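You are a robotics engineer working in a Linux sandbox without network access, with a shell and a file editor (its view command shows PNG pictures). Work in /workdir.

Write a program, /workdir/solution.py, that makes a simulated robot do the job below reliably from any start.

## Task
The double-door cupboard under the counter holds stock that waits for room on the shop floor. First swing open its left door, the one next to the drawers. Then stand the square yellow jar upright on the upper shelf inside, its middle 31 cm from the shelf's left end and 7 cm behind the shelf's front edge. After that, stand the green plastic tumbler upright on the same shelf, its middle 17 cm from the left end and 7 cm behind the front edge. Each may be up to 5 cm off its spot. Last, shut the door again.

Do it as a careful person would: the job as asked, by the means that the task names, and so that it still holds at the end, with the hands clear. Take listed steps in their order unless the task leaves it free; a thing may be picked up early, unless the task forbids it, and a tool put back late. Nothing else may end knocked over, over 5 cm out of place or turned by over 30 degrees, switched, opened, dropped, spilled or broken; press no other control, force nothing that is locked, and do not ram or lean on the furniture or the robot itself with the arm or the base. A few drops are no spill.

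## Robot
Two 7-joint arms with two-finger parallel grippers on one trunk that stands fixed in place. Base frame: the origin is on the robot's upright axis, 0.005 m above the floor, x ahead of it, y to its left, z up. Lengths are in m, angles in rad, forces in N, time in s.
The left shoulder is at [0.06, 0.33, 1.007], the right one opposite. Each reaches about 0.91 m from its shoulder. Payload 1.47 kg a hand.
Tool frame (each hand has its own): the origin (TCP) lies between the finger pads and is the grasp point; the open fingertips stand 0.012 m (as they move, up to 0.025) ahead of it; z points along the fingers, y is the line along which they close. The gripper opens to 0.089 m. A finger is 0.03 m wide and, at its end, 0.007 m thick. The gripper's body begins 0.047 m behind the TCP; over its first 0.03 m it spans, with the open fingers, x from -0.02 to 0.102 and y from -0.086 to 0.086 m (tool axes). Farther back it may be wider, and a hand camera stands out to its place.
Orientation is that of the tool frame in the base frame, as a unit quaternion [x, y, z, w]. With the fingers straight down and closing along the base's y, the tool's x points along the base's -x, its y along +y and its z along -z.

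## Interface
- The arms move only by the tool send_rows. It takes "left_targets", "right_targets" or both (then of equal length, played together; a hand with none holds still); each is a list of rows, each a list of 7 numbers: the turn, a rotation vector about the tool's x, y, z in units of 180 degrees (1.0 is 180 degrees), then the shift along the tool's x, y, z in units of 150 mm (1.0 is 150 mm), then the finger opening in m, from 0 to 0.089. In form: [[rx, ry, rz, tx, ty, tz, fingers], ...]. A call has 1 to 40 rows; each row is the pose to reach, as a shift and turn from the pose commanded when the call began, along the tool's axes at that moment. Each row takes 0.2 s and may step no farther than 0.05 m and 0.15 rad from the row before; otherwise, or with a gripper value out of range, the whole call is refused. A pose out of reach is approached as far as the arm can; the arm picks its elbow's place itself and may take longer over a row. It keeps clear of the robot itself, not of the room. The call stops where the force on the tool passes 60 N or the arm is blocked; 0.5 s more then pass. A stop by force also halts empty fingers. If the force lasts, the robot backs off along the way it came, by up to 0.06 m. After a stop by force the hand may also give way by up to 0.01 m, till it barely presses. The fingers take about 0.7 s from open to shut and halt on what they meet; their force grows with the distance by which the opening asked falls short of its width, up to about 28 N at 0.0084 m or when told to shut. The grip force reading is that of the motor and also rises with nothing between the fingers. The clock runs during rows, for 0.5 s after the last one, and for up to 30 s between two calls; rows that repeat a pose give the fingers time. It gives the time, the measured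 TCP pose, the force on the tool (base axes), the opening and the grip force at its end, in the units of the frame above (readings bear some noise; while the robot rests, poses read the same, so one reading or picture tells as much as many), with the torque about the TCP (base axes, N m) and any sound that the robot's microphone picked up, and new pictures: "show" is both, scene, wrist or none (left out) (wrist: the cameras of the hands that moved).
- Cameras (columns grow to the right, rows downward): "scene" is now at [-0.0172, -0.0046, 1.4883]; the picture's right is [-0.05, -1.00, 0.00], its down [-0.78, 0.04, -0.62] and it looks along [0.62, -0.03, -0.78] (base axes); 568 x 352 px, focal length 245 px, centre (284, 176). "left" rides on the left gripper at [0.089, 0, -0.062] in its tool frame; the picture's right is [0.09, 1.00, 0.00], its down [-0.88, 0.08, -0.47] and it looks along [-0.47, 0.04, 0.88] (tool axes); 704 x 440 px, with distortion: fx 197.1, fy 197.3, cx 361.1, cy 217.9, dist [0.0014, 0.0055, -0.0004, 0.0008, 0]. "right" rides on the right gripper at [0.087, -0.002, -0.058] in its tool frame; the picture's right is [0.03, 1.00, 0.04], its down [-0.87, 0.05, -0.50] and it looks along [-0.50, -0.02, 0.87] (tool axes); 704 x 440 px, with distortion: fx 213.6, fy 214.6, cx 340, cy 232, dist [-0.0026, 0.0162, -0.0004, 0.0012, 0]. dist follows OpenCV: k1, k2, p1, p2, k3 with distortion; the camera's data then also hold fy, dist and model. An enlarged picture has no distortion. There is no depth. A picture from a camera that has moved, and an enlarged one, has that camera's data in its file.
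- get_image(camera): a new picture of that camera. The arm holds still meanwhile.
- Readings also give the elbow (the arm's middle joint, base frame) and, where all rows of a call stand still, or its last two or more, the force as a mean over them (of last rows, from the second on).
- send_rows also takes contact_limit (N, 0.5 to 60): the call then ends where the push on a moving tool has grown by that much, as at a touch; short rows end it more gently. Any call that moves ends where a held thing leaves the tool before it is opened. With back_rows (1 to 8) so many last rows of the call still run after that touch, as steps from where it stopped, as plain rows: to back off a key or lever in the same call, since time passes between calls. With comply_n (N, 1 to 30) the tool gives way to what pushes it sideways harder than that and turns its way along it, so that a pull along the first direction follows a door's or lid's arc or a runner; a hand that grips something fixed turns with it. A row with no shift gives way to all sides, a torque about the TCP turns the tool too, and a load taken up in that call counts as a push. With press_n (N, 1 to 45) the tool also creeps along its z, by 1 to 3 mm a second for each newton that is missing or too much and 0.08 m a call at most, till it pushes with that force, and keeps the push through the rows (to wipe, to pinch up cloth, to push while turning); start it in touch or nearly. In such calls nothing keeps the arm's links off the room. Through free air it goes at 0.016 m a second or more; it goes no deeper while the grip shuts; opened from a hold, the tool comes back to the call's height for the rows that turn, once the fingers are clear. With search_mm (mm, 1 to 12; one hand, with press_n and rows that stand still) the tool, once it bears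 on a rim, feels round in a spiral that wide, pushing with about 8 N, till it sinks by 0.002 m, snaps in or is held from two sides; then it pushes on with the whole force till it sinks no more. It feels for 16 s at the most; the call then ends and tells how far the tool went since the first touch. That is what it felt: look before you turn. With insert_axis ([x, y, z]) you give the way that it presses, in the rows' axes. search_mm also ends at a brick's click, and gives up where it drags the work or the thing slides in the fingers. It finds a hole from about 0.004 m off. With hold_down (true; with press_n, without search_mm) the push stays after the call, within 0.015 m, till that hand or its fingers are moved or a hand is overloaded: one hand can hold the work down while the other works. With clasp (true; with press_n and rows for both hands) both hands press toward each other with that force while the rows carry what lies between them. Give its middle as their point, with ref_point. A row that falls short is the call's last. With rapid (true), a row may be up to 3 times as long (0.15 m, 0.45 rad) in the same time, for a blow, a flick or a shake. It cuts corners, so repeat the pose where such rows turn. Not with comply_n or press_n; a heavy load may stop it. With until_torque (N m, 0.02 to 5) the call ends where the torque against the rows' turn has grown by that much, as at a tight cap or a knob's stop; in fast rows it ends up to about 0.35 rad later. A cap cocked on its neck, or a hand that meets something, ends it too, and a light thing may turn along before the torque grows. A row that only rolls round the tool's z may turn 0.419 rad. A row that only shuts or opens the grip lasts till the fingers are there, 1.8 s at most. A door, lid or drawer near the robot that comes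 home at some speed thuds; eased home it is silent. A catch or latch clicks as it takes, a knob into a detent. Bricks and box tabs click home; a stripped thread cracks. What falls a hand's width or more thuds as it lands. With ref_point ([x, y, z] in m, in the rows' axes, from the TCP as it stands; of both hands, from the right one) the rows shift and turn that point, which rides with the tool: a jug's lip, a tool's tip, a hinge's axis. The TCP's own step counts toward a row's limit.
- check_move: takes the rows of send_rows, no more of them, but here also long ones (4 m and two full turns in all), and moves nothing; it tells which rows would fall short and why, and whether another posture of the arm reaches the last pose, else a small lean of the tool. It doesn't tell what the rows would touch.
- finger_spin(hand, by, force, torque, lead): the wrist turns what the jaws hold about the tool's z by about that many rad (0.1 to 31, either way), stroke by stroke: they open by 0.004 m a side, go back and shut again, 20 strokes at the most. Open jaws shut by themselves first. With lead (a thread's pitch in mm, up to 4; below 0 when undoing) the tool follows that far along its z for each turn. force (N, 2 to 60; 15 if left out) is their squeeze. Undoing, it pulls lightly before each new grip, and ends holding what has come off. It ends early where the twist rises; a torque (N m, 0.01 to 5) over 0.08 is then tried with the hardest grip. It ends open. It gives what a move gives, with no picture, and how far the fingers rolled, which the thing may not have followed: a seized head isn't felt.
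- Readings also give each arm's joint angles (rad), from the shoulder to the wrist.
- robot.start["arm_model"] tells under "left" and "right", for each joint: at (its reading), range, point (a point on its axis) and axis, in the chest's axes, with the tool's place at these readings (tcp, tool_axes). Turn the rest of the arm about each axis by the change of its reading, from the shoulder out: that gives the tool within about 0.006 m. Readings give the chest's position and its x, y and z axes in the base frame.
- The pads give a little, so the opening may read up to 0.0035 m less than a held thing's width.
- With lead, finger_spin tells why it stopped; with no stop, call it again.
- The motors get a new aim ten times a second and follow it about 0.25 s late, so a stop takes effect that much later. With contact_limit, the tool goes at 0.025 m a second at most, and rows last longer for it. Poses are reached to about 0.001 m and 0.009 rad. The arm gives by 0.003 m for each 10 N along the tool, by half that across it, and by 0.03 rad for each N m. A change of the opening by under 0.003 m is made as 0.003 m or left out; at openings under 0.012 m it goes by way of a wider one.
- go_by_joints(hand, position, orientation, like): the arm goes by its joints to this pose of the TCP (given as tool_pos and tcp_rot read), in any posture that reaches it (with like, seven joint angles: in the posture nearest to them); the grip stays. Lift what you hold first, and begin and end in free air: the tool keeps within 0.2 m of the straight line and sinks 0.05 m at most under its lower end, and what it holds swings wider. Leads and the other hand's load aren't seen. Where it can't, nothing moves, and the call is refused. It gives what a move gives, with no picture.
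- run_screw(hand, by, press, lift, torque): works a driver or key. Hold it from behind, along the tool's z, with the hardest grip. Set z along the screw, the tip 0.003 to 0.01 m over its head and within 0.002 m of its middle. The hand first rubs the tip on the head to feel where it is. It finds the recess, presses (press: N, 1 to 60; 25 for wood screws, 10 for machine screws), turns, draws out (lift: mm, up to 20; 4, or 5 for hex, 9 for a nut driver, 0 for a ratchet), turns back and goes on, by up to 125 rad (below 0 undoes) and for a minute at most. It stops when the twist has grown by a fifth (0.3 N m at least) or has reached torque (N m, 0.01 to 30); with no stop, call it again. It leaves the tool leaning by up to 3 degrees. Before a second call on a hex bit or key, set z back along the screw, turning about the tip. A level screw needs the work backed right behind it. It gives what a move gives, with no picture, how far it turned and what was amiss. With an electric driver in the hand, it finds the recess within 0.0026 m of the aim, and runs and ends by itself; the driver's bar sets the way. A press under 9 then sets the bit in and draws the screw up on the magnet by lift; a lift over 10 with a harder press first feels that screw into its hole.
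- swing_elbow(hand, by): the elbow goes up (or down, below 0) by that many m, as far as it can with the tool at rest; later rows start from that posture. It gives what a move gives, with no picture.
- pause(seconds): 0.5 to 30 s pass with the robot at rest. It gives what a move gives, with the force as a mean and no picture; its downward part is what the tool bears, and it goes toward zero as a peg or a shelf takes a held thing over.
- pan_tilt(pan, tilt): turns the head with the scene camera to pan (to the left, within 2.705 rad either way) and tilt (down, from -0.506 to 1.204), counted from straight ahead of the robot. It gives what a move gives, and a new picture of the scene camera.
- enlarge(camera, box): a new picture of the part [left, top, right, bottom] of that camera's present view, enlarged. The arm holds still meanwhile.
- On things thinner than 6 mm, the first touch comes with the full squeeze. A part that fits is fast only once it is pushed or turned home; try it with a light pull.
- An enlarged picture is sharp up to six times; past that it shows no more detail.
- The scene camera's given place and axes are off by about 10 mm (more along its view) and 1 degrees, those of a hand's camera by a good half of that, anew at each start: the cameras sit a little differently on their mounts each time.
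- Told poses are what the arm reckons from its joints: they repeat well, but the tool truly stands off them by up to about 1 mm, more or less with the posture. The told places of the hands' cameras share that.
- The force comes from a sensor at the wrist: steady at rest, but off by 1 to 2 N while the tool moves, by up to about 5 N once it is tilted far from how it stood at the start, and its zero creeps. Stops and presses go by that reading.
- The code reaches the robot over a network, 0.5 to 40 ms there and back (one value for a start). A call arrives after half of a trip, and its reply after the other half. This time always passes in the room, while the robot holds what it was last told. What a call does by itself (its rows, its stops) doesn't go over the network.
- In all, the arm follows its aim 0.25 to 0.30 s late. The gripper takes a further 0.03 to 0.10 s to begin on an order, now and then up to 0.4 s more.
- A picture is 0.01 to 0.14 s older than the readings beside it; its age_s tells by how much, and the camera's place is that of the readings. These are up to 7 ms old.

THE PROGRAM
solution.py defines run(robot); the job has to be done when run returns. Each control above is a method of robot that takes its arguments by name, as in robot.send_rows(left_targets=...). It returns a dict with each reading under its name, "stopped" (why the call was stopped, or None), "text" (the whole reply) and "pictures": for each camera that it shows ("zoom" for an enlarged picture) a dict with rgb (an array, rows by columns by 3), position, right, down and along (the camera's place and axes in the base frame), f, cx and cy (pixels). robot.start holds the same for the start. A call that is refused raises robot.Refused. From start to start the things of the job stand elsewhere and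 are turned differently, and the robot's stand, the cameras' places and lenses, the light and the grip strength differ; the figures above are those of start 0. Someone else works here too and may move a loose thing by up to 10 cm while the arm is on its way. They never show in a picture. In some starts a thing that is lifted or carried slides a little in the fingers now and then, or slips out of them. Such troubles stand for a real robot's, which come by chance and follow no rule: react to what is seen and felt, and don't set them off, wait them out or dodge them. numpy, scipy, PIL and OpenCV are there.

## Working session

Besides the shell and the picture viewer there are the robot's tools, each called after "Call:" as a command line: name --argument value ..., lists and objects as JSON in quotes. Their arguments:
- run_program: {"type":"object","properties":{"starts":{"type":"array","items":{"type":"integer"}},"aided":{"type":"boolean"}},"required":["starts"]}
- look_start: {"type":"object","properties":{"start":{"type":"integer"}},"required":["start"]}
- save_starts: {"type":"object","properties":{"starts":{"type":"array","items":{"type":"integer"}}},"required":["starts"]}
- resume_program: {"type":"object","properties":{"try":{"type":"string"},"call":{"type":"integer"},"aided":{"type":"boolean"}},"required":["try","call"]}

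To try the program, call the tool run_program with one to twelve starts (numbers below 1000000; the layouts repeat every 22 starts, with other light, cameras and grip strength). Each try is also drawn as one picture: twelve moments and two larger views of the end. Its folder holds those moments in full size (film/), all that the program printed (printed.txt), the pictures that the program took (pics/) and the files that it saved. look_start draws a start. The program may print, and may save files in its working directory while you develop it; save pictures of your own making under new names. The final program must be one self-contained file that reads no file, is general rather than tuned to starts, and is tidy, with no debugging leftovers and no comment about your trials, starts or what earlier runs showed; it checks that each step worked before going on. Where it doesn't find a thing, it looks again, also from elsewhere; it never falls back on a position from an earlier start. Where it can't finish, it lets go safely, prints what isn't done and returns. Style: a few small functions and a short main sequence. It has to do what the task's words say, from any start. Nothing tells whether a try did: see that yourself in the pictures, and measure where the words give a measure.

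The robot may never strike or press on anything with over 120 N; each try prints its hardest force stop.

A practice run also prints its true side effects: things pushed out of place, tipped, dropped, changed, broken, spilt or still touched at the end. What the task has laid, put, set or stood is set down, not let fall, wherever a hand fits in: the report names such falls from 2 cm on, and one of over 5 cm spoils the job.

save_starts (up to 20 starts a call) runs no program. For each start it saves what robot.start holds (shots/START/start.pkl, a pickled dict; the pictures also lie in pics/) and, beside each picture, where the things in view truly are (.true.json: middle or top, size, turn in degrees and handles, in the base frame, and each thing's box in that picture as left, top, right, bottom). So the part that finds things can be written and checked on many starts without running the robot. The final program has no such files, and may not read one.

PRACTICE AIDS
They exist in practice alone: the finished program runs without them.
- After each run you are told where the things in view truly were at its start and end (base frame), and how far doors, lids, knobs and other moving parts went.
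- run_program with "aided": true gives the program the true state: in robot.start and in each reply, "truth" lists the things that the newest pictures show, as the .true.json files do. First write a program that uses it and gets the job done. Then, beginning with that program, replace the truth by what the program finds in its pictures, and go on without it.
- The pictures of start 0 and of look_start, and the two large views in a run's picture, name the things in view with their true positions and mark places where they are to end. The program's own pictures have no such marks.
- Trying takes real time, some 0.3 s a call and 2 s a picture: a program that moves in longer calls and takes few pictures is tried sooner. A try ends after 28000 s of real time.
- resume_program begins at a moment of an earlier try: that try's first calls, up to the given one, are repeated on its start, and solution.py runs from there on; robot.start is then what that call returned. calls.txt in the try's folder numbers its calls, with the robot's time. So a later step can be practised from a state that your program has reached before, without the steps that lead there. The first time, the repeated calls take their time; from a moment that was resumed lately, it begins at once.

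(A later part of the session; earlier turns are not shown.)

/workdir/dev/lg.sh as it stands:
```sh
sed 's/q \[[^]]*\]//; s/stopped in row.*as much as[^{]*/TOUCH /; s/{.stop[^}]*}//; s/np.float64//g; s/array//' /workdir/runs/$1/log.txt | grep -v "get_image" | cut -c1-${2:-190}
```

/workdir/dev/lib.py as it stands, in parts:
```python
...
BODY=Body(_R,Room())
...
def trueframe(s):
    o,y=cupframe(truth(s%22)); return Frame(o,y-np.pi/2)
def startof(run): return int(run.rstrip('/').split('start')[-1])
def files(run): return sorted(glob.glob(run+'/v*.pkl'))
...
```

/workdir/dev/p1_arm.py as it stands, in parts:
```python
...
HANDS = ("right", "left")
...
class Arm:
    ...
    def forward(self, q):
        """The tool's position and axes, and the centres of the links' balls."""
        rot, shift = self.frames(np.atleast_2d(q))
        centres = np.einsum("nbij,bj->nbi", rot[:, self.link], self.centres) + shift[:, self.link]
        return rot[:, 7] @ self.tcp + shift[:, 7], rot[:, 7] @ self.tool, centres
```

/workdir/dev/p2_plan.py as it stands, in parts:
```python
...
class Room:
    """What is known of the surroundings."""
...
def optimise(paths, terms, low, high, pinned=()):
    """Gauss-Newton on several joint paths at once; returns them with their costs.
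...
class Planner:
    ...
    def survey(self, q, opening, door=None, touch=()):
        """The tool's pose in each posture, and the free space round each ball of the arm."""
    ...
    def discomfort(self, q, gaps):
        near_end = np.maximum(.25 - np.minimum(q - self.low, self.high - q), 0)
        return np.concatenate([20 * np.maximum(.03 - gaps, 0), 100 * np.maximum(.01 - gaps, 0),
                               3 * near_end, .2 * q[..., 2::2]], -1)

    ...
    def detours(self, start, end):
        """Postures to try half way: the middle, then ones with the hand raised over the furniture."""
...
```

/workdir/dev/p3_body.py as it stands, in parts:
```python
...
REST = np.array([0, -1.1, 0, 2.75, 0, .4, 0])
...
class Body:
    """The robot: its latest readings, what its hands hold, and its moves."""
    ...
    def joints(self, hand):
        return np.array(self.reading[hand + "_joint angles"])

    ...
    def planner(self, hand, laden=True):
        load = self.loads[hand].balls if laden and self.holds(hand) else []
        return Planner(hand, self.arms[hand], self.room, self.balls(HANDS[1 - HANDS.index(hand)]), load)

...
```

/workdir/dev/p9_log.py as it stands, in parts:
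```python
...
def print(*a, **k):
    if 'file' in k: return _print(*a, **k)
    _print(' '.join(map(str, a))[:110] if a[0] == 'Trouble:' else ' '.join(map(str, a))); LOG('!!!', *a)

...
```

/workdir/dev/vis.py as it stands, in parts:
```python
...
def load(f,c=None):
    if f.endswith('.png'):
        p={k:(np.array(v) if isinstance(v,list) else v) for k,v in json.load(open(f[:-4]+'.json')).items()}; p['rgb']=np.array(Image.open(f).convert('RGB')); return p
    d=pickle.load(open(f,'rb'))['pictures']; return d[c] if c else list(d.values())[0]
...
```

View /workdir/runs/012_start18/film.png

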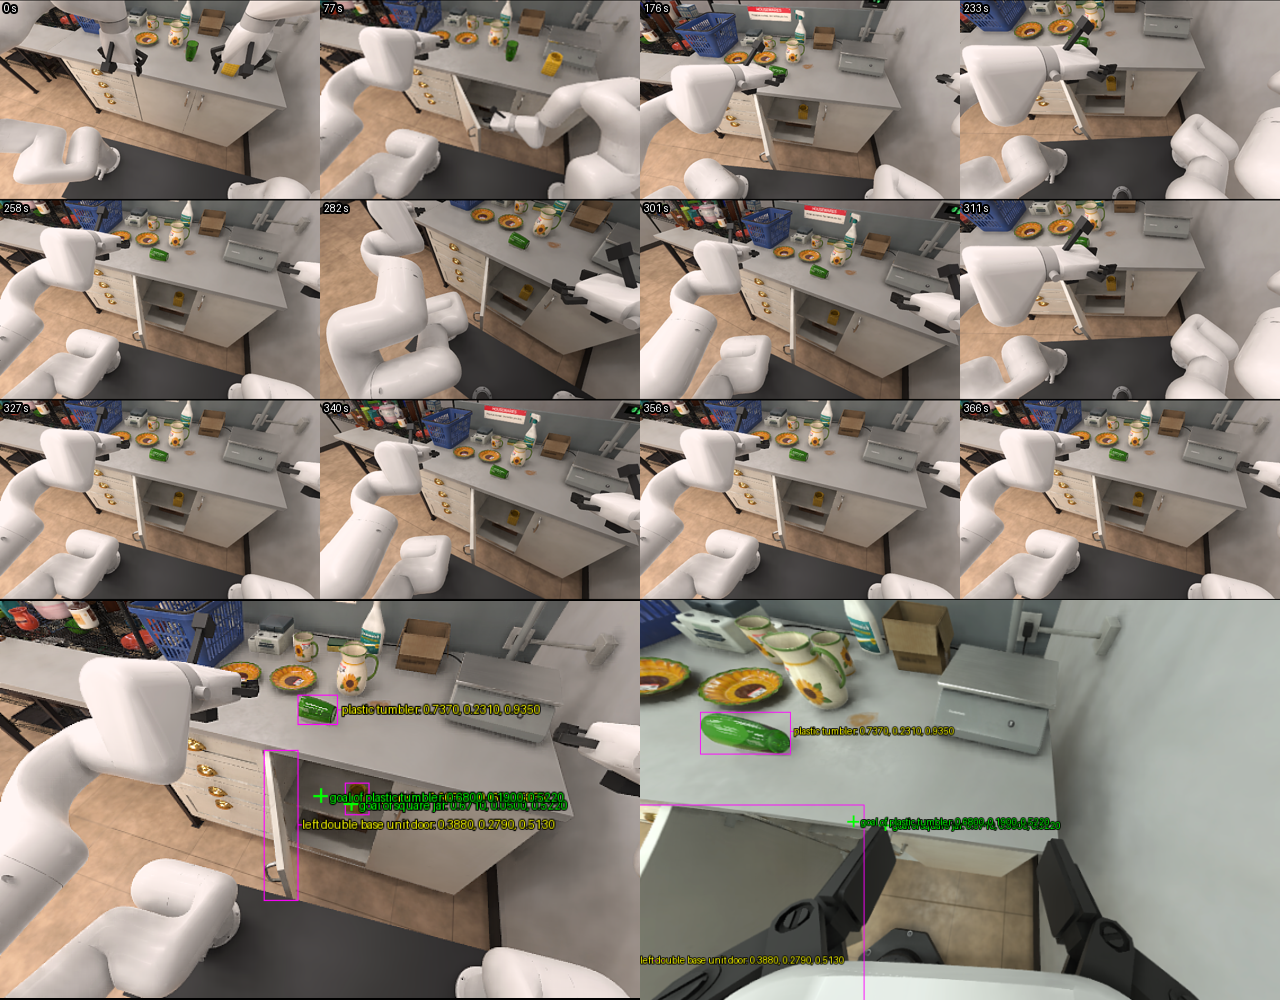

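```bash
cd /workdir/dev && sh lg.sh 012_start18 260 | sed -n 150,190p; grep -n "^9[0-9] \|^10[0-2] " ../runs/012_start18/log.txt | cut -c1-330
```

```text
    follow ('right', ('tumbler',), 0.3, None, 1.43) 0.2s
    follow ('left', ('tumbler',), 0.3, None, 0.13) 0.3s
    follow ('left', ('tumbler',), 0.3, None, None) 0.2s
    follow ('left', ('tumbler',), 0.3, None, None) 0.2s
    follow ('left', ('tumbler',), 0.3, None, 1.01) 0.2s
88 149.2 stow/pick_up/set_fingers r [0.4243, -0.33, 1.1903]  F [0.0, -0.2, -0.1] o 0.0887 0.0    door 60.2 s [0.668, 0.046, 0.583] t0 p [0.785, 0.022, 0.961] t0
    route ('right', 2) 0.2s
89 151.5 stow/pick_up/travel/go r [0.6317, -0.0915, 1.0973]  F [0.0, -0.2, 0.1] o 0.0887 0.0  dq 0.10   door 60.2 s [0.668, 0.046, 0.583] t0 p [0.785, 0.022, 0.961] t0
90 152.6 stow/pick_up/travel/go r [0.6785, -0.0298, 1.0704]  F [-0.2, -0.3, 0.4] o 0.0887 0.0  dq 0.02   door 60.2 s [0.668, 0.046, 0.583] t0 p [0.785, 0.022, 0.961] t0
    fit_thing tumbler [0.784 0.022 0.902] q0.95
    locate ('tumbler', (([0.784, 0.022, 0.902]), (0.077), (0.118), (-9.4))) 0.2s
    follow ('right', ('tumbler',), 0.62, None, 0.15) 0.1s
92 154.6 stow/pick_up/trace/glide r [0.7534, 0.0061, 1.0499]  F [0.1, -0.2, -0.2] o 0.0887 0.1    door 60.2 s [0.668, 0.046, 0.583] t0 p [0.785, 0.022, 0.961] t0
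    fit_thing tumbler [0.82  0.043 0.522] q0.45
    fit_thing tumbler [0.784 0.021 0.902] q1.00
    locate ('tumbler', (([0.784, 0.021, 0.902]), (0.0768), (0.1178), (-20.4))) 0.3s
    follow ('right', ('tumbler',), 0.62, None, 0.15) 0.1s
94 158.8 stow/pick_up/trace/glide r [0.7541, 0.0073, 0.9872]  F [0.0, -0.2, 0.1] o 0.0887 0.1    door 60.2 s [0.668, 0.046, 0.583] t0 p [0.785, 0.022, 0.961] t0
95 160.8 stow/pick_up/trace/glide r [0.7772, 0.0183, 0.9884]  F [-0.1, -0.2, 0.3] o 0.0887 0.0    door 60.2 s [0.668, 0.046, 0.583] t0 p [0.785, 0.022, 0.961] t0
97 162.6 stow/pick_up/set_fingers r [0.777, 0.0183, 0.9885]  F [-0.1, -0.3, 0.0] o 0.0725 27.8    door 60.2 s [0.668, 0.046, 0.583] t0 p [0.785, 0.022, 0.961] t0
98 164.6 stow/pick_up/trace/glide r [0.7772, 0.0173, 1.0494]  F [-0.1, -0.3, -0.5] o 0.0725 27.9    door 60.2 s [0.668, 0.046, 0.583] t0 p [0.785, 0.021, 1.022] t0
    route ('right', 5) 0.2s
99 166.2 stow/put_down/travel/go r [0.5816, 0.1596, 1.0448]  F [1.1, -2.3, -1.3] o 0.0 19.9  dq 0.12 stopped (right hand): the held thing left the tool; the commanded pose is n  door 60.2 s [0.668, 0.046, 0.583] t0 p [0.724, 0.231, 0.936] t86
!!! Trouble: stopped (right hand): the held thing left the tool; the commanded pose is now the measured one
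    route ('right', 2) 0.1s
100 168.5 clear_hands/travel/go r [0.4805, -0.2084, 1.1582]  F [0.0, 0.0, 0.0] o 0.0 20.4  dq 0.01   door 60.2 s [0.668, 0.046, 0.583] t0 p [0.734, 0.231, 0.935] t86
101 169.7 clear_hands/travel/go r [0.4236, -0.3301, 1.1902]  F [-0.3, -0.1, 0.0] o 0.0 20.3  dq 0.01   door 60.2 s [0.668, 0.046, 0.583] t0 p [0.736, 0.231, 0.935] t87
102 171.3 clear_hands/set_fingers r [0.424, -0.3303, 1.1901]  F [-0.2, -0.2, -0.1] o 0.0887 0.0    door 60.2 s [0.668, 0.046, 0.583] t0 p [0.737, 0.231, 0.935] t87
    fit_thing tumbler [0.738 0.26  0.902] q0.31
    locate ('tumbler', None) 0.7s
    route ('right', 1) 0.0s
106 173.3 look_around/turn_aside/travel/go r [0.3797, -0.505, 1.1906]  F [-0.2, -0.3, -0.2] o 0.0887 0.0  dq 0.01   door 60.2 s [0.668, 0.046, 0.583] t0 p [0.737, 0.231, 0.935] t87
    route ('left', 1) 0.0s
107 174.7 look_around/turn_aside/travel/go l [0.3794, 0.155, 1.19]  F [-0.5, 0.1, -0.3] o 0.0887 0.1  dq 0.01   door 60.2 s [0.668, 0.046, 0.583] t0 p [0.737, 0.231, 0.935] t87
108 stow/find_thing/look_around/turn_aside pan_tilt {'pan': 0.07433333333333333, 'tilt': 0.842} door 60.2 s [0.668, 0.046, 0.583] t0 p [0.737, 0.231, 0.935] t87
    fit_thing tumbler [0.743 0.271 0.902] q0.32
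    fit_thing tumbler [0.658 0.232 0.902] q0.28
    locate ('tumbler', None) 0.9s
    route ('right', 1) 0.0s
112 177.9 look_around/turn_aside/travel/go r [0.424, -0.3298, 1.1903]  F [0.2, -0.4, 0.1] o 0.0887 0.0  dq 0.01   door 60.2 s [0.668, 0.046, 0.583] t0 p [0.737, 0.231, 0.935] t87
    route ('left', 1) 0.0s
184:90 152.6 stow/pick_up/travel/go r [0.6785, -0.0298, 1.0704] q [0.44, 0.22, 0.01, 1.94, -0.03, 0.03, 0.02] F [-0.2, -0.3, 0.4] o 0.0887 0.0  dq 0.02   door 60.2 s [0.668, 0.046, 0.583] t0 p [0.785, 0.022, 0.961] t0
185:91 stow/pick_up/aim_again/look get_image {'camera': 'right'} door 60.2 s [0.668, 0.046, 0.583] t0 p [0.785, 0.022, 0.961] t0
189:92 154.6 stow/pick_up/trace/glide r [0.7534, 0.0061, 1.0499] q [0.44, 0.52, 0.01, 1.58, -0.03, 0.09, 0.02] F [0.1, -0.2, -0.2] o 0.0887 0.1    door 60.2 s [0.668, 0.046, 0.583] t0 p [0.785, 0.022, 0.961] t0
190:93 stow/pick_up/aim_again/look get_image {'camera': 'right'} door 60.2 s [0.668, 0.046, 0.583] t0 p [0.785, 0.022, 0.961] t0
195:94 158.8 stow/pick_up/trace/glide r [0.7541, 0.0073, 0.9872] q [0.45, 0.6, -0.0, 1.64, -0.03, -0.05, 0.03] F [0.0, -0.2, 0.1] o 0.0887 0.1    door 60.2 s [0.668, 0.046, 0.583] t0 p [0.785, 0.022, 0.961] t0
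196:95 160.8 stow/pick_up/trace/glide r [0.7772, 0.0183, 0.9884] q [0.44, 0.69, 0.01, 1.48, -0.03, 0.02, 0.03] F [-0.1, -0.2, 0.3] o 0.0887 0.0    door 60.2 s [0.668, 0.046, 0.583] t0 p [0.785, 0.022, 0.961] t0
197:96 stow/pick_up/look get_image {'camera': 'right'} door 60.2 s [0.668, 0.046, 0.583] t0 p [0.785, 0.022, 0.961] t0
198:97 162.6 stow/pick_up/set_fingers r [0.777, 0.0183, 0.9885] q [0.44, 0.69, 0.01, 1.49, -0.03, 0.02, 0.03] F [-0.1, -0.3, 0.0] o 0.0725 27.8    door 60.2 s [0.668, 0.046, 0.583] t0 p [0.785, 0.022, 0.961] t0
199:98 164.6 stow/pick_up/trace/glide r [0.7772, 0.0173, 1.0494] q [0.44, 0.61, 0.02, 1.43, -0.03, 0.16, 0.02] F [-0.1, -0.3, -0.5] o 0.0725 27.9    door 60.2 s [0.668, 0.046, 0.583] t0 p [0.785, 0.021, 1.022] t0
201:99 166.2 stow/put_down/travel/go r [0.5816, 0.1596, 1.0448] q [0.92, 0.35, -0.18, 1.85, -0.07, -0.01, 0.13] F [1.1, -2.3, -1.3] o 0.0 19.9  dq 0.12 stopped (right hand): the held thing left the tool; the commanded pose is n {'stopped (right hand)': 'the held thing left the tool; the commanded pose is now the measured one'} d
204:100 168.5 clear_hands/travel/go r [0.4805, -0.2084, 1.1582] q [0.28, -0.74, 0.01, 2.59, -0.01, 0.33, 0.02] F [0.0, 0.0, 0.0] o 0.0 20.4  dq 0.01   door 60.2 s [0.668, 0.046, 0.583] t0 p [0.734, 0.231, 0.935] t86
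205:101 169.7 clear_hands/travel/go r [0.4236, -0.3301, 1.1902] q [0.0, -1.1, -0.0, 2.75, -0.0, 0.4, 0.0] F [-0.3, -0.1, 0.0] o 0.0 20.3  dq 0.01   door 60.2 s [0.668, 0.046, 0.583] t0 p [0.736, 0.231, 0.935] t87
206:102 171.3 clear_hands/set_fingers r [0.424, -0.3303, 1.1901] q [0.0, -1.1, 0.0, 2.75, -0.0, 0.4, 0.01] F [-0.2, -0.2, -0.1] o 0.0887 0.0    door 60.2 s [0.668, 0.046, 0.583] t0 p [0.737, 0.231, 0.935] t87
```

```bash
cd /workdir/dev && grep -n "^3[12] " ../runs/012_start18/log.txt | cut -c1-200; grep -B12 "no clear way" ../runs/012_start0/log.txt | grep -v follow | cut -c1-220; grep -B6 "not where" ../runs/012_start0/log.txt | cut -c1-220
cat > t_route.py <<'E'
from lib import *
import re
def setup(run,call):
    s=startof(run); b=Body(type('R',(),{'start':pickle.load(open(f'/workdir/shots/{s%22}/start.pkl','rb'))}),Room()); b.room.cupboard=trueframe(s)
    for h in HANDS: b.reading[h+'_joint angles']=REST.copy()
    for l in open(f'/workdir/runs/{run}/log.txt'):
        m=re.match(r'(\d+) [\d.]+ \S+ ([lr]) .* q (\[[^]]*\]) F .* o ([\d.]+) .*door (-?[\d.]+)',l)
        if m and int(m[1])<=call:
            h={'l':'left','r':'right'}[m[2]]; b.reading[h+'_joint angles']=np.array(eval(m[3])); b.reading[h+'_opening']=float(m[4]); b.room.door=np.radians(float(m[5]))
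    return b
if __name__=='__main__':
    b=setup('012_start18',32); P=b.planner('left'); q=b.joints('left')
    print(q, P.survey(q,.045)[2])
    def terms(q):
        tcp, axes, gaps = P.survey(q, .045)
        return P.discomfort(q, gaps - .015), np.concatenate([4 * q, 15 * tcp], -1)
    for via in list(P.detours(q,REST))[:3]:
        path = np.vstack([np.linspace(q, via, 10, endpoint=False), np.linspace(via, REST, 11)])
        p=optimise(path[None], terms, P.low, P.high, pinned=(0, 20))[0][0]
        t,_,g=P.survey(p,.045)
        print(np.c_[t,g.min(1),g.argmin(1)][:7])
        gg=P.survey(np.linspace(p[0],p[1],10),.045)[2]; print(gg.min(1),gg.argmin(1))
E
python3 t_route.py
```

```text
48:31 45.7 open_door/pull_door/trace/glide l [0.1877, 0.1512, 0.7811] q [1.24, 0.81, 0.72, 2.77, 1.79, -1.33, 0.44] F [-0.2, 0.1, -0.2] o 0.045 0.0    door 47.7 s [0.714, -0.235, 0.963] t0 p [0.785, 0
49:32 46.6 open_door/pull_door/trace/go l [0.2002, 0.159, 0.7835] q [1.12, 0.87, 0.77, 2.81, 1.72, -1.43, 0.49] F [-0.4, 0.2, -0.3] o 0.045 0.0  dq 0.03   door 47.7 s [0.714, -0.235, 0.963] t0 p [0.78
42 63.2 open_door/pull_door/set_fingers l [0.2469, -0.0205, 0.7445] q [1.36, 0.7, 0.16, 2.74, 0.8, -1.12, 0.17] F [-0.2, 0.1, -0.6] o 0.0451 0.0    door 57.9 s [0.698, -0.315, 0.954] t0 p [0.695, 0.005, 0.948] t0
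43 64.3 open_door/pull_door/trace/glide l [0.2036, 0.0017, 0.7867] q [1.46, 0.52, 0.3, 2.86, 1.04, -1.1, 0.15] F [-0.5, 0.1, -0.8] o 0.0451 0.1    door 57.9 s [0.698, -0.315, 0.954] t0 p [0.695, 0.005, 0.948] t0
44 65.3 open_door/pull_door/trace/go l [0.2105, 0.0049, 0.7814] q [1.29, 0.58, 0.41, 2.86, 1.0, -1.18, 0.11] F [0.0, 0.0, -0.6] o 0.0451 0.0  dq 0.01   door 57.9 s [0.698, -0.315, 0.954] t0 p [0.695, 0.005, 0.948] t0
    route ('left', None) 1.9s
!!! Trouble: there is no clear way for the left arm
16 20.2 open_door/pull_door/travel/go l [0.5078, 0.0206, 0.9718] q [0.69, -0.06, -0.03, 2.49, 0.32, -0.09, -0.02] F [0.0, 0.0, -0.5] o 0.0451 0.1  dq 0.03   door 0.0 s [0.698, -0.315, 0.954] t0 p [0.695, 0.005, 0.948] t0
17 22.1 open_door/pull_door/travel/go l [0.5001, -0.2069, 0.7912] q [1.23, 0.95, -0.2, 1.84, 0.61, -0.67, -0.04] F [0.1, -0.1, -0.1] o 0.0451 0.1  dq 0.04   door 0.0 s [0.698, -0.315, 0.954] t0 p [0.695, 0.005, 0.948] t0
18 22.9 open_door/pull_door/travel/go l [0.4951, -0.2249, 0.775] q [1.29, 1.07, -0.25, 1.74, 0.62, -0.73, -0.01] F [-0.5, 0.3, -0.7] o 0.0451 0.0  dq 0.01   door 0.0 s [0.698, -0.315, 0.954] t0 p [0.695, 0.005, 0.948] t0
19 open_door/pull_door/look get_image {'camera': 'left'} door 0.0 s [0.698, -0.315, 0.954] t0 p [0.695, 0.005, 0.948] t0
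    refine_cupboard (True, Frame(origin=array([0.621, 0.133, 0.895]), turn=np.float64(-1.6367492111072424)), [-0.0054, 0.006, -0.0016, 0.0075, -0.0233, -0.0081, -0.002, 0.0007, 0.0046, 0.0086, -0.0038, 0.0054, -0.0009, 0
    follow ('left', ('handle',), 0.5, 72, None) 0.3s
!!! Trouble: the handle is not where it seemed to be
[ 1.12  0.87  0.77  2.81  1.72 -1.43  0.49] [0.168 0.132 0.099 0.158 0.14  0.13  0.11  0.097 0.162 0.135 0.108 0.051 0.025 0.004 0.025 0.013 0.014 0.025 0.038 0.022 0.01  0.026 0.051 0.076 0.063 0.063 0.058 0.058 0.084 0.043 0.051 0.052 0.034
 0.037 0.022 0.02 ]
[[ 0.199  0.157  0.783  0.004 13.   ]
 [ 0.202  0.104  0.775  0.012 20.   ]
 [ 0.234  0.019  0.82   0.021 18.   ]
 [ 0.256 -0.012  0.847  0.025 18.   ]
 [ 0.281 -0.025  0.873  0.037 31.   ]
 [ 0.308 -0.021  0.893  0.04  25.   ]
 [ 0.334 -0.01   0.91   0.051 25.   ]]
[0.004 0.006 0.007 0.009 0.01  0.01  0.011 0.011 0.011 0.012] [13 13 13 13 34 34 20 20 20 20]
[[ 0.199  0.157  0.783  0.004 13.   ]
 [ 0.221  0.037  0.808  0.019 17.   ]
 [ 0.241 -0.004  0.832  0.024 18.   ]
 [ 0.266 -0.024  0.858  0.034 31.   ]
 [ 0.292 -0.026  0.88   0.04  25.   ]
 [ 0.318 -0.017  0.896  0.046 25.   ]
 [ 0.342 -0.006  0.913  0.06  14.   ]]
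[ 0.004  0.007  0.006  0.009  0.009 -0.001 -0.001  0.006  0.014  0.019] [13 13 34 34 29 35 35 35 35 17]
[[ 0.199  0.157  0.783  0.004 13.   ]
 [ 0.201  0.104  0.775  0.012 20.   ]
 [ 0.234  0.019  0.82   0.021 18.   ]
 [ 0.256 -0.013  0.847  0.025 18.   ]
 [ 0.281 -0.025  0.873  0.037 25.   ]
 [ 0.308 -0.021  0.893  0.04  25.   ]
 [ 0.334 -0.01   0.91   0.051 25.   ]]
[0.004 0.006 0.007 0.009 0.01  0.01  0.011 0.011 0.011 0.012] [13 13 13 13 34 34 20 20 20 20]
```

```bash
cd /workdir/dev && ls -lt | head -50; cat p4_truth.py; for f in fake.py sim.py dry.py; do [ -f $f ] && cat $f; done
```

```text
total 8580
-rw-r--r-- 1 agent agent    1281 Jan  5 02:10 t_route.py
-rw-r--r-- 1 agent agent     178 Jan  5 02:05 lg.sh
-rw-r--r-- 1 agent agent    1086 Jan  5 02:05 summ.py
-rw-r--r-- 1 agent agent     154 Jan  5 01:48 build.sh
-rw-r--r-- 1 agent agent    3284 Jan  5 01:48 p9_log.py
-rw-r--r-- 1 agent agent   12549 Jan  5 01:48 p5_job.py
-rw-r--r-- 1 agent agent    4712 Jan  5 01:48 p3_body.py
-rw-r--r-- 1 agent agent   11810 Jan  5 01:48 p2_plan.py
-rw-r--r-- 1 agent agent    3923 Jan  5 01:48 p1_arm.py
-rw-r--r-- 1 agent agent   19358 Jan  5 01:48 p4_eyes.py
-rw-r--r-- 1 agent agent 2086007 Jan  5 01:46 m.png
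-rw-r--r-- 1 agent agent    1072 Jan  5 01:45 t5.py
-rw-r--r-- 1 agent agent     779 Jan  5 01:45 t4.py
-rw-r--r-- 1 agent agent    1903 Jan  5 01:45 lib.py
-rw-r--r-- 1 agent agent    1920 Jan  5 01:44 t3.py
-rw-r--r-- 1 agent agent    3856 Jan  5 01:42 calib.pkl
-rw-r--r-- 1 agent agent     608 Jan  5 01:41 calib.py
-rw-r--r-- 1 agent agent     362 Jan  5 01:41 t2.py
-rw-r--r-- 1 agent agent     434 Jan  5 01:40 t1.py
-rw-r--r-- 1 agent agent     238 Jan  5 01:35 t0.py
-rw-r--r-- 1 agent agent    2187 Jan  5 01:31 t_geo.py
-rw-r--r-- 1 agent agent    1482 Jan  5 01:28 ex3.py
-rw-r--r-- 1 agent agent    1147 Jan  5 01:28 slides.py
-rw-r--r-- 1 agent agent     995 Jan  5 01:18 p4_truth.py
-rw-r--r-- 1 agent agent    1815 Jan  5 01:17 b.txt
-rw-r--r-- 1 agent agent    1815 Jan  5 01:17 a.txt
-rw-r--r-- 1 agent agent    2240 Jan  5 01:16 t_plan.py
-rw-r--r-- 1 agent agent    1377 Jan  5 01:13 ov.py
-rw-r--r-- 1 agent agent    1979 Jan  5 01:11 ex2.py
-rw-r--r-- 1 agent agent    2478 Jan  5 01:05 vis.py
-rw-r--r-- 1 agent agent     414 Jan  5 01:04 mont.py
-rw-r--r-- 1 agent agent    1361 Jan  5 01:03 ex1.py
-rw-r--r-- 1 agent agent    3793 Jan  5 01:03 base.py
-rw-r--r-- 1 agent agent 3008539 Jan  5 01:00 all1.png
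-rw-r--r-- 1 agent agent 3512257 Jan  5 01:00 all0.png


class Eyes:
    def __init__(self, body):
        self.body, self.room = body, body.room

    def snap(self, camera):
        return {t['name']: t for t in self.body.robot.get_image(camera=camera)['truth']}

    def find_cupboard(self, cameras):
        for c in cameras: T = self.snap(c)
        d = T['left double base unit door']; p = np.array(d['pivot']); h = np.array(d['handles'][0])-p
        self.room.cupboard = Frame(p+[0, 0, .3905], np.arctan2(h[1], h[0])+np.radians(5.62+d['now']))

    def find_door(self):
        self.room.door = np.radians(self.snap('scene')['left double base unit door']['now'])

    def find_thing(self, name, cameras):
        for c in cameras: T = self.snap(c)
        t = T[{'jar': 'square jar', 'tumbler': 'plastic tumbler'}[name]]
        self.room.things[name] = Thing(np.r_[t['centre'][:2], t['foot_top_z'][0]], t['size'][0], t['size'][2], np.radians(t['yaw']))
        if t['tilt'] > 20: raise Trouble('tipped')
        return self.room.things[name]
```

```bash
cd /workdir/dev && cat > t_drift.py <<'E'
from lib import *
import re
for r in sorted(glob.glob('/workdir/runs/01[12]_*'),key=startof):
    prev={}
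    for l in open(r+'/log.txt'):
        m=re.match(r'(\d+) ([\d.]+) (\S+) ([lr]) (\[[^]]*\]) q (\[[^]]*\]) F ',l)
        if not m: continue
        q=np.array(eval(m[6])); h={'l':'left','r':'right'}[m[4]]
        d=re.search(r'dq ([\d.]+)',l)
        if m[3].endswith('trace/go'):
            c=BODY.arms[h].forward(np.array([prev[h],q]))[2]
            print(startof(r),m[1],m[3].split('/')[-3],h[0],prev[h],'->',q,'ball %.3f'%np.linalg.norm(c[0]-c[1],axis=1).max(),d[1])
        elif d and float(d[1])>.15: print(startof(r),m[1],m[3],h[0],q,d[1])
        prev[h]=q
E
python3 t_drift.py | sed 's/  */ /g' | cut -c1-170
```

```text
0 44 pull_door l [ 1.46 0.52 0.3 2.86 1.04 -1.1 0.15] -> [ 1.29 0.58 0.41 2.86 1. -1.18 0.11] ball 0.034 0.01
0 71 stow/pick_up/travel/go r [ 1.47 -0.93 -1.38 1.67 0. 1.27 -1.09] 0.31
0 75 pick_up r [ 2.09 -1.39 -1.46 1.22 -0.37 1.36 -1.28] -> [ 2.09 -1.39 -1.46 1.22 -0.37 1.36 -1.28] ball 0.000 0.32
0 78 pick_up r [ 2.11 -1.41 -1.48 1.25 -0.39 1.33 -1.29] -> [ 2.1 -1.41 -1.48 1.27 -0.39 1.31 -1.28] ball 0.003 0.38
0 80 pick_up r [ 2.07 -1.48 -1.52 1.33 -0.42 1.26 -1.34] -> [ 2.09 -1.57 -1.43 1.31 -0.55 1.3 -1.27] ball 0.029 0.25
0 84 pick_up r [ 2.13 -1.47 -1.37 1.23 -0.49 1.37 -1.22] -> [ 2.13 -1.47 -1.37 1.23 -0.49 1.37 -1.21] ball 0.000 0.26
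1 32 pull_door l [-0.25 1.06 -0.52 1.7 -2.17 -1.46 0.09] -> [-0.36 1.03 -0.38 1.68 -2.27 -1.39 0.16] ball 0.028 0.02
1 111 push_door l [ 0.14 0.78 -0.09 2.31 -1.52 -1.17 0.18] -> [ 0.32 0.8 -0.25 2.3 -1.46 -1.28 0.2 ] ball 0.037 0.01
7 56 pick_up r [ 0.76 0.86 -0.65 1.57 0.66 -0.2 -0.04] -> [ 0.77 0.87 -0.67 1.56 0.67 -0.18 -0.04] ball 0.003 0.16
7 60 pick_up r [ 0.86 0.79 -0.82 1.54 0.65 -0.03 -0.02] -> [ 0.84 0.78 -0.8 1.56 0.51 -0.05 0.1 ] ball 0.010 0.03
7 65 put_down r [ 1.12 1.9 -1.25 0.99 0.2 0.01 1.48] -> [ 1.12 1.87 -1.22 1. 0.08 -0. 1.57] ball 0.010 0.08
8 70 pick_up r [-2.02 -1.27 1.53 1.84 0.43 0.65 0.99] -> [-2.06 -1.48 1.41 1.79 0.74 0.78 0.79] ball 0.061 0.03
8 73 pick_up r [-2.1 -1.5 1.45 1.78 0.75 0.76 0.82] -> [-2.1 -1.49 1.45 1.77 0.72 0.76 0.84] ball 0.005 0.18
8 75 pick_up r [-2.09 -1.54 1.53 1.81 0.76 0.71 0.89] -> [-2.09 -1.6 1.49 1.8 0.84 0.74 0.85] ball 0.018 0.11
13 19 pull_door l [-0.01 1.31 0.79 1.85 -0.59 -0.6 -0.61] -> [-0.12 1.43 0.99 1.9 -0.37 -0.53 -1. ] ball 0.041 0.01
13 25 pull_door l [-0.42 1.48 0.96 2.13 -0.67 -0.39 -1. ] -> [-0.45 1.52 1.01 2.16 -0.52 -0.37 -1.17] ball 0.019 0.03
13 29 pull_door l [-1.08 1.55 1.07 2.34 -0.68 0.24 -1.34] -> [-1.06 1.51 1.07 2.35 -0.56 0.22 -1.43] ball 0.014 0.03
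13 55 pick_up r [ 1.04 -0.61 -1.65 2.2 0.71 0.82 -1.91] -> [ 1.03 -0.74 -1.61 2.21 0.54 0.76 -1.8 ] ball 0.038 0.01
13 108 push_door l [-0.7 0.97 1.1 2.15 0.17 0.24 -0.66] -> [-0.73 1.02 1.12 2.16 0. 0.24 -0.54] ball 0.018 0.02
13 113 push_door l [ 0.02 1.33 0.97 1.66 0.01 -0.48 -0.49] -> [ 0.06 1.29 0.88 1.66 -0.11 -0.5 -0.29] ball 0.015 0.02
14 107 push_door l [ 0.56 0.61 -0.44 2.78 -1. -1.26 0.02] -> [ 0.74 0.68 -0.6 2.76 -0.98 -1.35 0.1 ] ball 0.038 0.01
15 22 pull_door l [ 0.47 1.08 -0.02 2.14 -0.73 -1.32 -0.04] -> [ 0.3 1.09 0.16 2.17 -0.76 -1.23 -0.18] ball 0.041 0.02
15 31 pull_door l [-0.27 1.14 -0.36 1.61 -2.04 -1.47 0.24] -> [-0.38 1.12 -0.21 1.58 -2.15 -1.39 0.3 ] ball 0.027 0.02
15 36 pull_door l [-0.48 1.17 -0.38 1.16 -2.14 -1.52 0.58] -> [-0.56 1.16 -0.18 1.14 -2.3 -1.44 0.66] ball 0.021 0.01
15 55 pick_up r [-1.8 -1.3 1.52 1.51 0.25 1.2 1.29] -> [-1.83 -1.44 1.4 1.49 0.44 1.25 1.19] ball 0.041 0.19
15 58 pick_up r [-1.82 -1.47 1.42 1.55 0.46 1.19 1.19] -> [-1.83 -1.46 1.42 1.54 0.46 1.2 1.2 ] ball 0.006 0.27
15 60 pick_up r [-1.81 -1.52 1.49 1.58 0.49 1.15 1.25] -> [-1.84 -1.71 1.32 1.57 0.73 1.25 1.12] ball 0.056 0.03
15 93 stow/put_down/travel/go r [ 1.06 0.58 -0.52 1.74 0.32 -0.21 0.03] 0.45
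15 94 stow/put_down/travel/go r [ 1.32 0.79 -0.7 1.72 0.48 -0.25 0.13] 0.65
15 120 push_door l [-0.33 1.3 0.99 2.08 -0.21 -0.63 -0.19] -> [-0.27 1.23 0.9 2.07 -0.31 -0.65 -0.01] ball 0.024 0.01
16 28 pull_door l [ 0.67 0.88 -0.29 2.81 -0.82 -1.45 -0.26] -> [ 0.46 0.84 -0.13 2.83 -0.83 -1.35 -0.38] ball 0.048 0.04
16 114 push_door l [ 0.7 0.96 -0.1 1.99 -0.22 -1. 0. ] -> [ 0.79 0.98 -0.22 1.98 -0.25 -1.01 0.12] ball 0.020 0.03
17 51 stow/pick_up/travel/go r [ 0.36 -1.13 -0.74 2.4 -0.07 1.07 -0.76] 0.20
17 52 stow/pick_up/travel/go r [ 0.87 -1.33 -1.36 1.88 -0.16 1.53 -1.42] 0.26
17 55 pick_up r [ 0.86 -1.32 -1.34 2.16 -0.16 1.27 -1.36] -> [ 0.87 -1.32 -1.34 2.15 -0.16 1.27 -1.36] ball 0.003 0.37
17 58 pick_up r [ 0.87 -1.33 -1.38 2.22 -0.18 1.2 -1.38] -> [ 0.89 -1.42 -1.36 2.21 -0.26 1.22 -1.31] ball 0.027 0.28
17 60 pick_up r [ 0.88 -1.44 -1.47 2.25 -0.32 1.18 -1.38] -> [ 0.9 -1.52 -1.45 2.24 -0.4 1.21 -1.31] ball 0.024 0.21
17 64 pick_up r [ 0.92 -1.46 -1.31 2.18 -0.3 1.26 -1.23] -> [ 0.92 -1.46 -1.3 2.18 -0.3 1.26 -1.23] ball 0.005 0.20
17 115 push_door l [ 0.04 0.55 0.68 2.14 0.9 0.36 -0.47] -> [-0.08 0.6 0.8 2.16 0.73 0.3 -0.35] ball 0.025 0.01
17 119 push_door l [ 0.41 1. 0.8 1.79 0.69 -0.5 -0.24] -> [ 0.46 0.95 0.69 1.83 0.55 -0.46 -0.03] ball 0.022 0.03
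18 21 pull_door l [ 1.19 0.8 -0.06 2.36 0.96 -1.07 0.06] -> [ 1.04 0.81 0.08 2.34 0.95 -1.15 -0.04] ball 0.031 0.01
18 32 pull_door l [ 1.24 0.81 0.72 2.77 1.79 -1.33 0.44] -> [ 1.12 0.87 0.77 2.81 1.72 -1.43 0.49] ball 0.034 0.03
18 62 stow/pick_up/travel/go l [ 1.09 0.05 -0.49 1.98 0.16 0.31 0.39] 0.16
19 27 pull_door l [ 1.13 0.89 -0.18 2.39 -0.02 -1.19 0.16] -> [ 0.99 0.88 -0.03 2.39 0. -1.18 0.03] ball 0.030 0.01
20 110 push_door l [-0.08 0.78 -0.22 2.4 -0.79 -1.24 -0.11] -> [ 0.03 0.81 -0.32 2.38 -0.78 -1.29 -0.04] ball 0.024 0.05
21 107 push_door l [ 0.15 0.66 -0.28 2.73 -0.98 -1.27 -0.09] -> [ 0.28 0.68 -0.39 2.72 -0.96 -1.32 -0.04] ball 0.025 0.05
```

```bash
cd /workdir/dev && grep -E "^(9[0-9]) " ../runs/011_start15/log.txt | cut -c1-175; python3 - <<'E'
from lib import *
d=pickle.load(open('/workdir/runs/012_start18/v103_scene.pkl','rb'))
print([t for t in d['truth'] if 'tumbler' in t['name']])
print([os.path.basename(f) for f in files('/workdir/runs/012_start18')][29:50])
E
```

```text
90 stow/pick_up/look get_image {'camera': 'right'} door 89.6 s [0.677, -0.18, 0.574] t0 p [0.796, -0.147, 0.951] t0
91 136.7 stow/pick_up/set_fingers r [0.785, -0.1468, 0.9756] q [0.23, 0.6, 0.02, 1.82, -0.01, -0.4, -0.0] F [-0.1, 1.1, -0.8] o 0.076 27.6    door 89.6 s [0.677, -0.18, 0.574]
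92 138.7 stow/pick_up/trace/glide r [0.7843, -0.1473, 1.0375] q [0.26, 0.48, -0.01, 1.8, 0.02, -0.27, -0.01] F [-0.2, 0.8, -1.4] o 0.076 27.9    door 89.6 s [0.677, -0.18, 0.5
93 140.6 stow/put_down/travel/go r [0.6963, 0.0766, 1.0373] q [1.06, 0.58, -0.52, 1.74, 0.32, -0.21, 0.03] F [0.1, 0.8, -1.5] o 0.076 27.9  dq 0.45   door 89.6 s [0.677, -0.18
94 142.1 stow/put_down/travel/go r [0.6562, 0.1375, 0.9762] q [1.32, 0.79, -0.7, 1.72, 0.48, -0.25, 0.13] F [-0.2, 0.9, -1.8] o 0.076 27.7  dq 0.65   door 89.6 s [0.677, -0.18
95 144.4 stow/put_down/travel/go r [0.6604, 0.1004, 0.7717] q [1.52, 1.45, -1.12, 1.57, -0.06, 0.07, 1.53] F [-0.4, 1.0, -1.0] o 0.076 27.9  dq 0.03   door 89.6 s [0.677, -0.1
96 145.7 stow/put_down/travel/go r [0.6724, -0.0154, 0.6741] q [1.37, 1.58, -1.0, 1.37, -0.17, 0.52, 1.91] F [-0.9, 0.5, -1.3] o 0.076 27.7  dq 0.01   door 89.6 s [0.677, -0.1
97 150.7 stow/put_down/trace/glide r [0.7578, -0.0677, 0.6408] q [1.05, 1.74, -1.04, 1.01, -0.17, 0.52, 1.88] F [-0.6, 0.6, -1.2] o 0.076 27.1    door 89.6 s [0.677, -0.18, 0.
98 156.5 put_down/lower/shift/glide r [0.758, -0.0682, 0.5943] q [0.94, 1.87, -1.06, 0.75, -0.17, 0.62, 1.93] F [-0.5, 0.8, -0.8] o 0.076 27.5  stopped in row 26 (right hand):
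99 157.6 put_down/lower/shift/glide r [0.7582, -0.0678, 0.5943] q [0.93, 1.87, -1.06, 0.75, -0.17, 0.62, 1.93] F [-0.7, 0.6, 0.0] o 0.076 27.7  stopped in row 3 (right hand): 
[{'name': 'plastic tumbler', 'centre': [0.737, 0.231, 0.935], 'size': [0.076, 0.072, 0.118], 'yaw': 173.0, 'tilt': 87, 'foot_top_z': [0.895, 0.975]}]
['v103_scene.pkl', 'v104_right.pkl', 'v105_left.pkl', 'v108_scene.pkl', 'v109_scene.pkl', 'v110_right.pkl', 'v111_left.pkl', 'v114_scene.pkl', 'v117_scene.pkl', 'v118_scene.pkl', 'v119_right.pkl', 'v120_left.pkl', 'v123_scene.pkl', 'v126_scene.pkl', 'v127_scene.pkl', 'v128_right.pkl', 'v129_left.pkl', 'v132_scene.pkl', 'v135_scene.pkl', 'v136_scene.pkl', 'v137_right.pkl']
```

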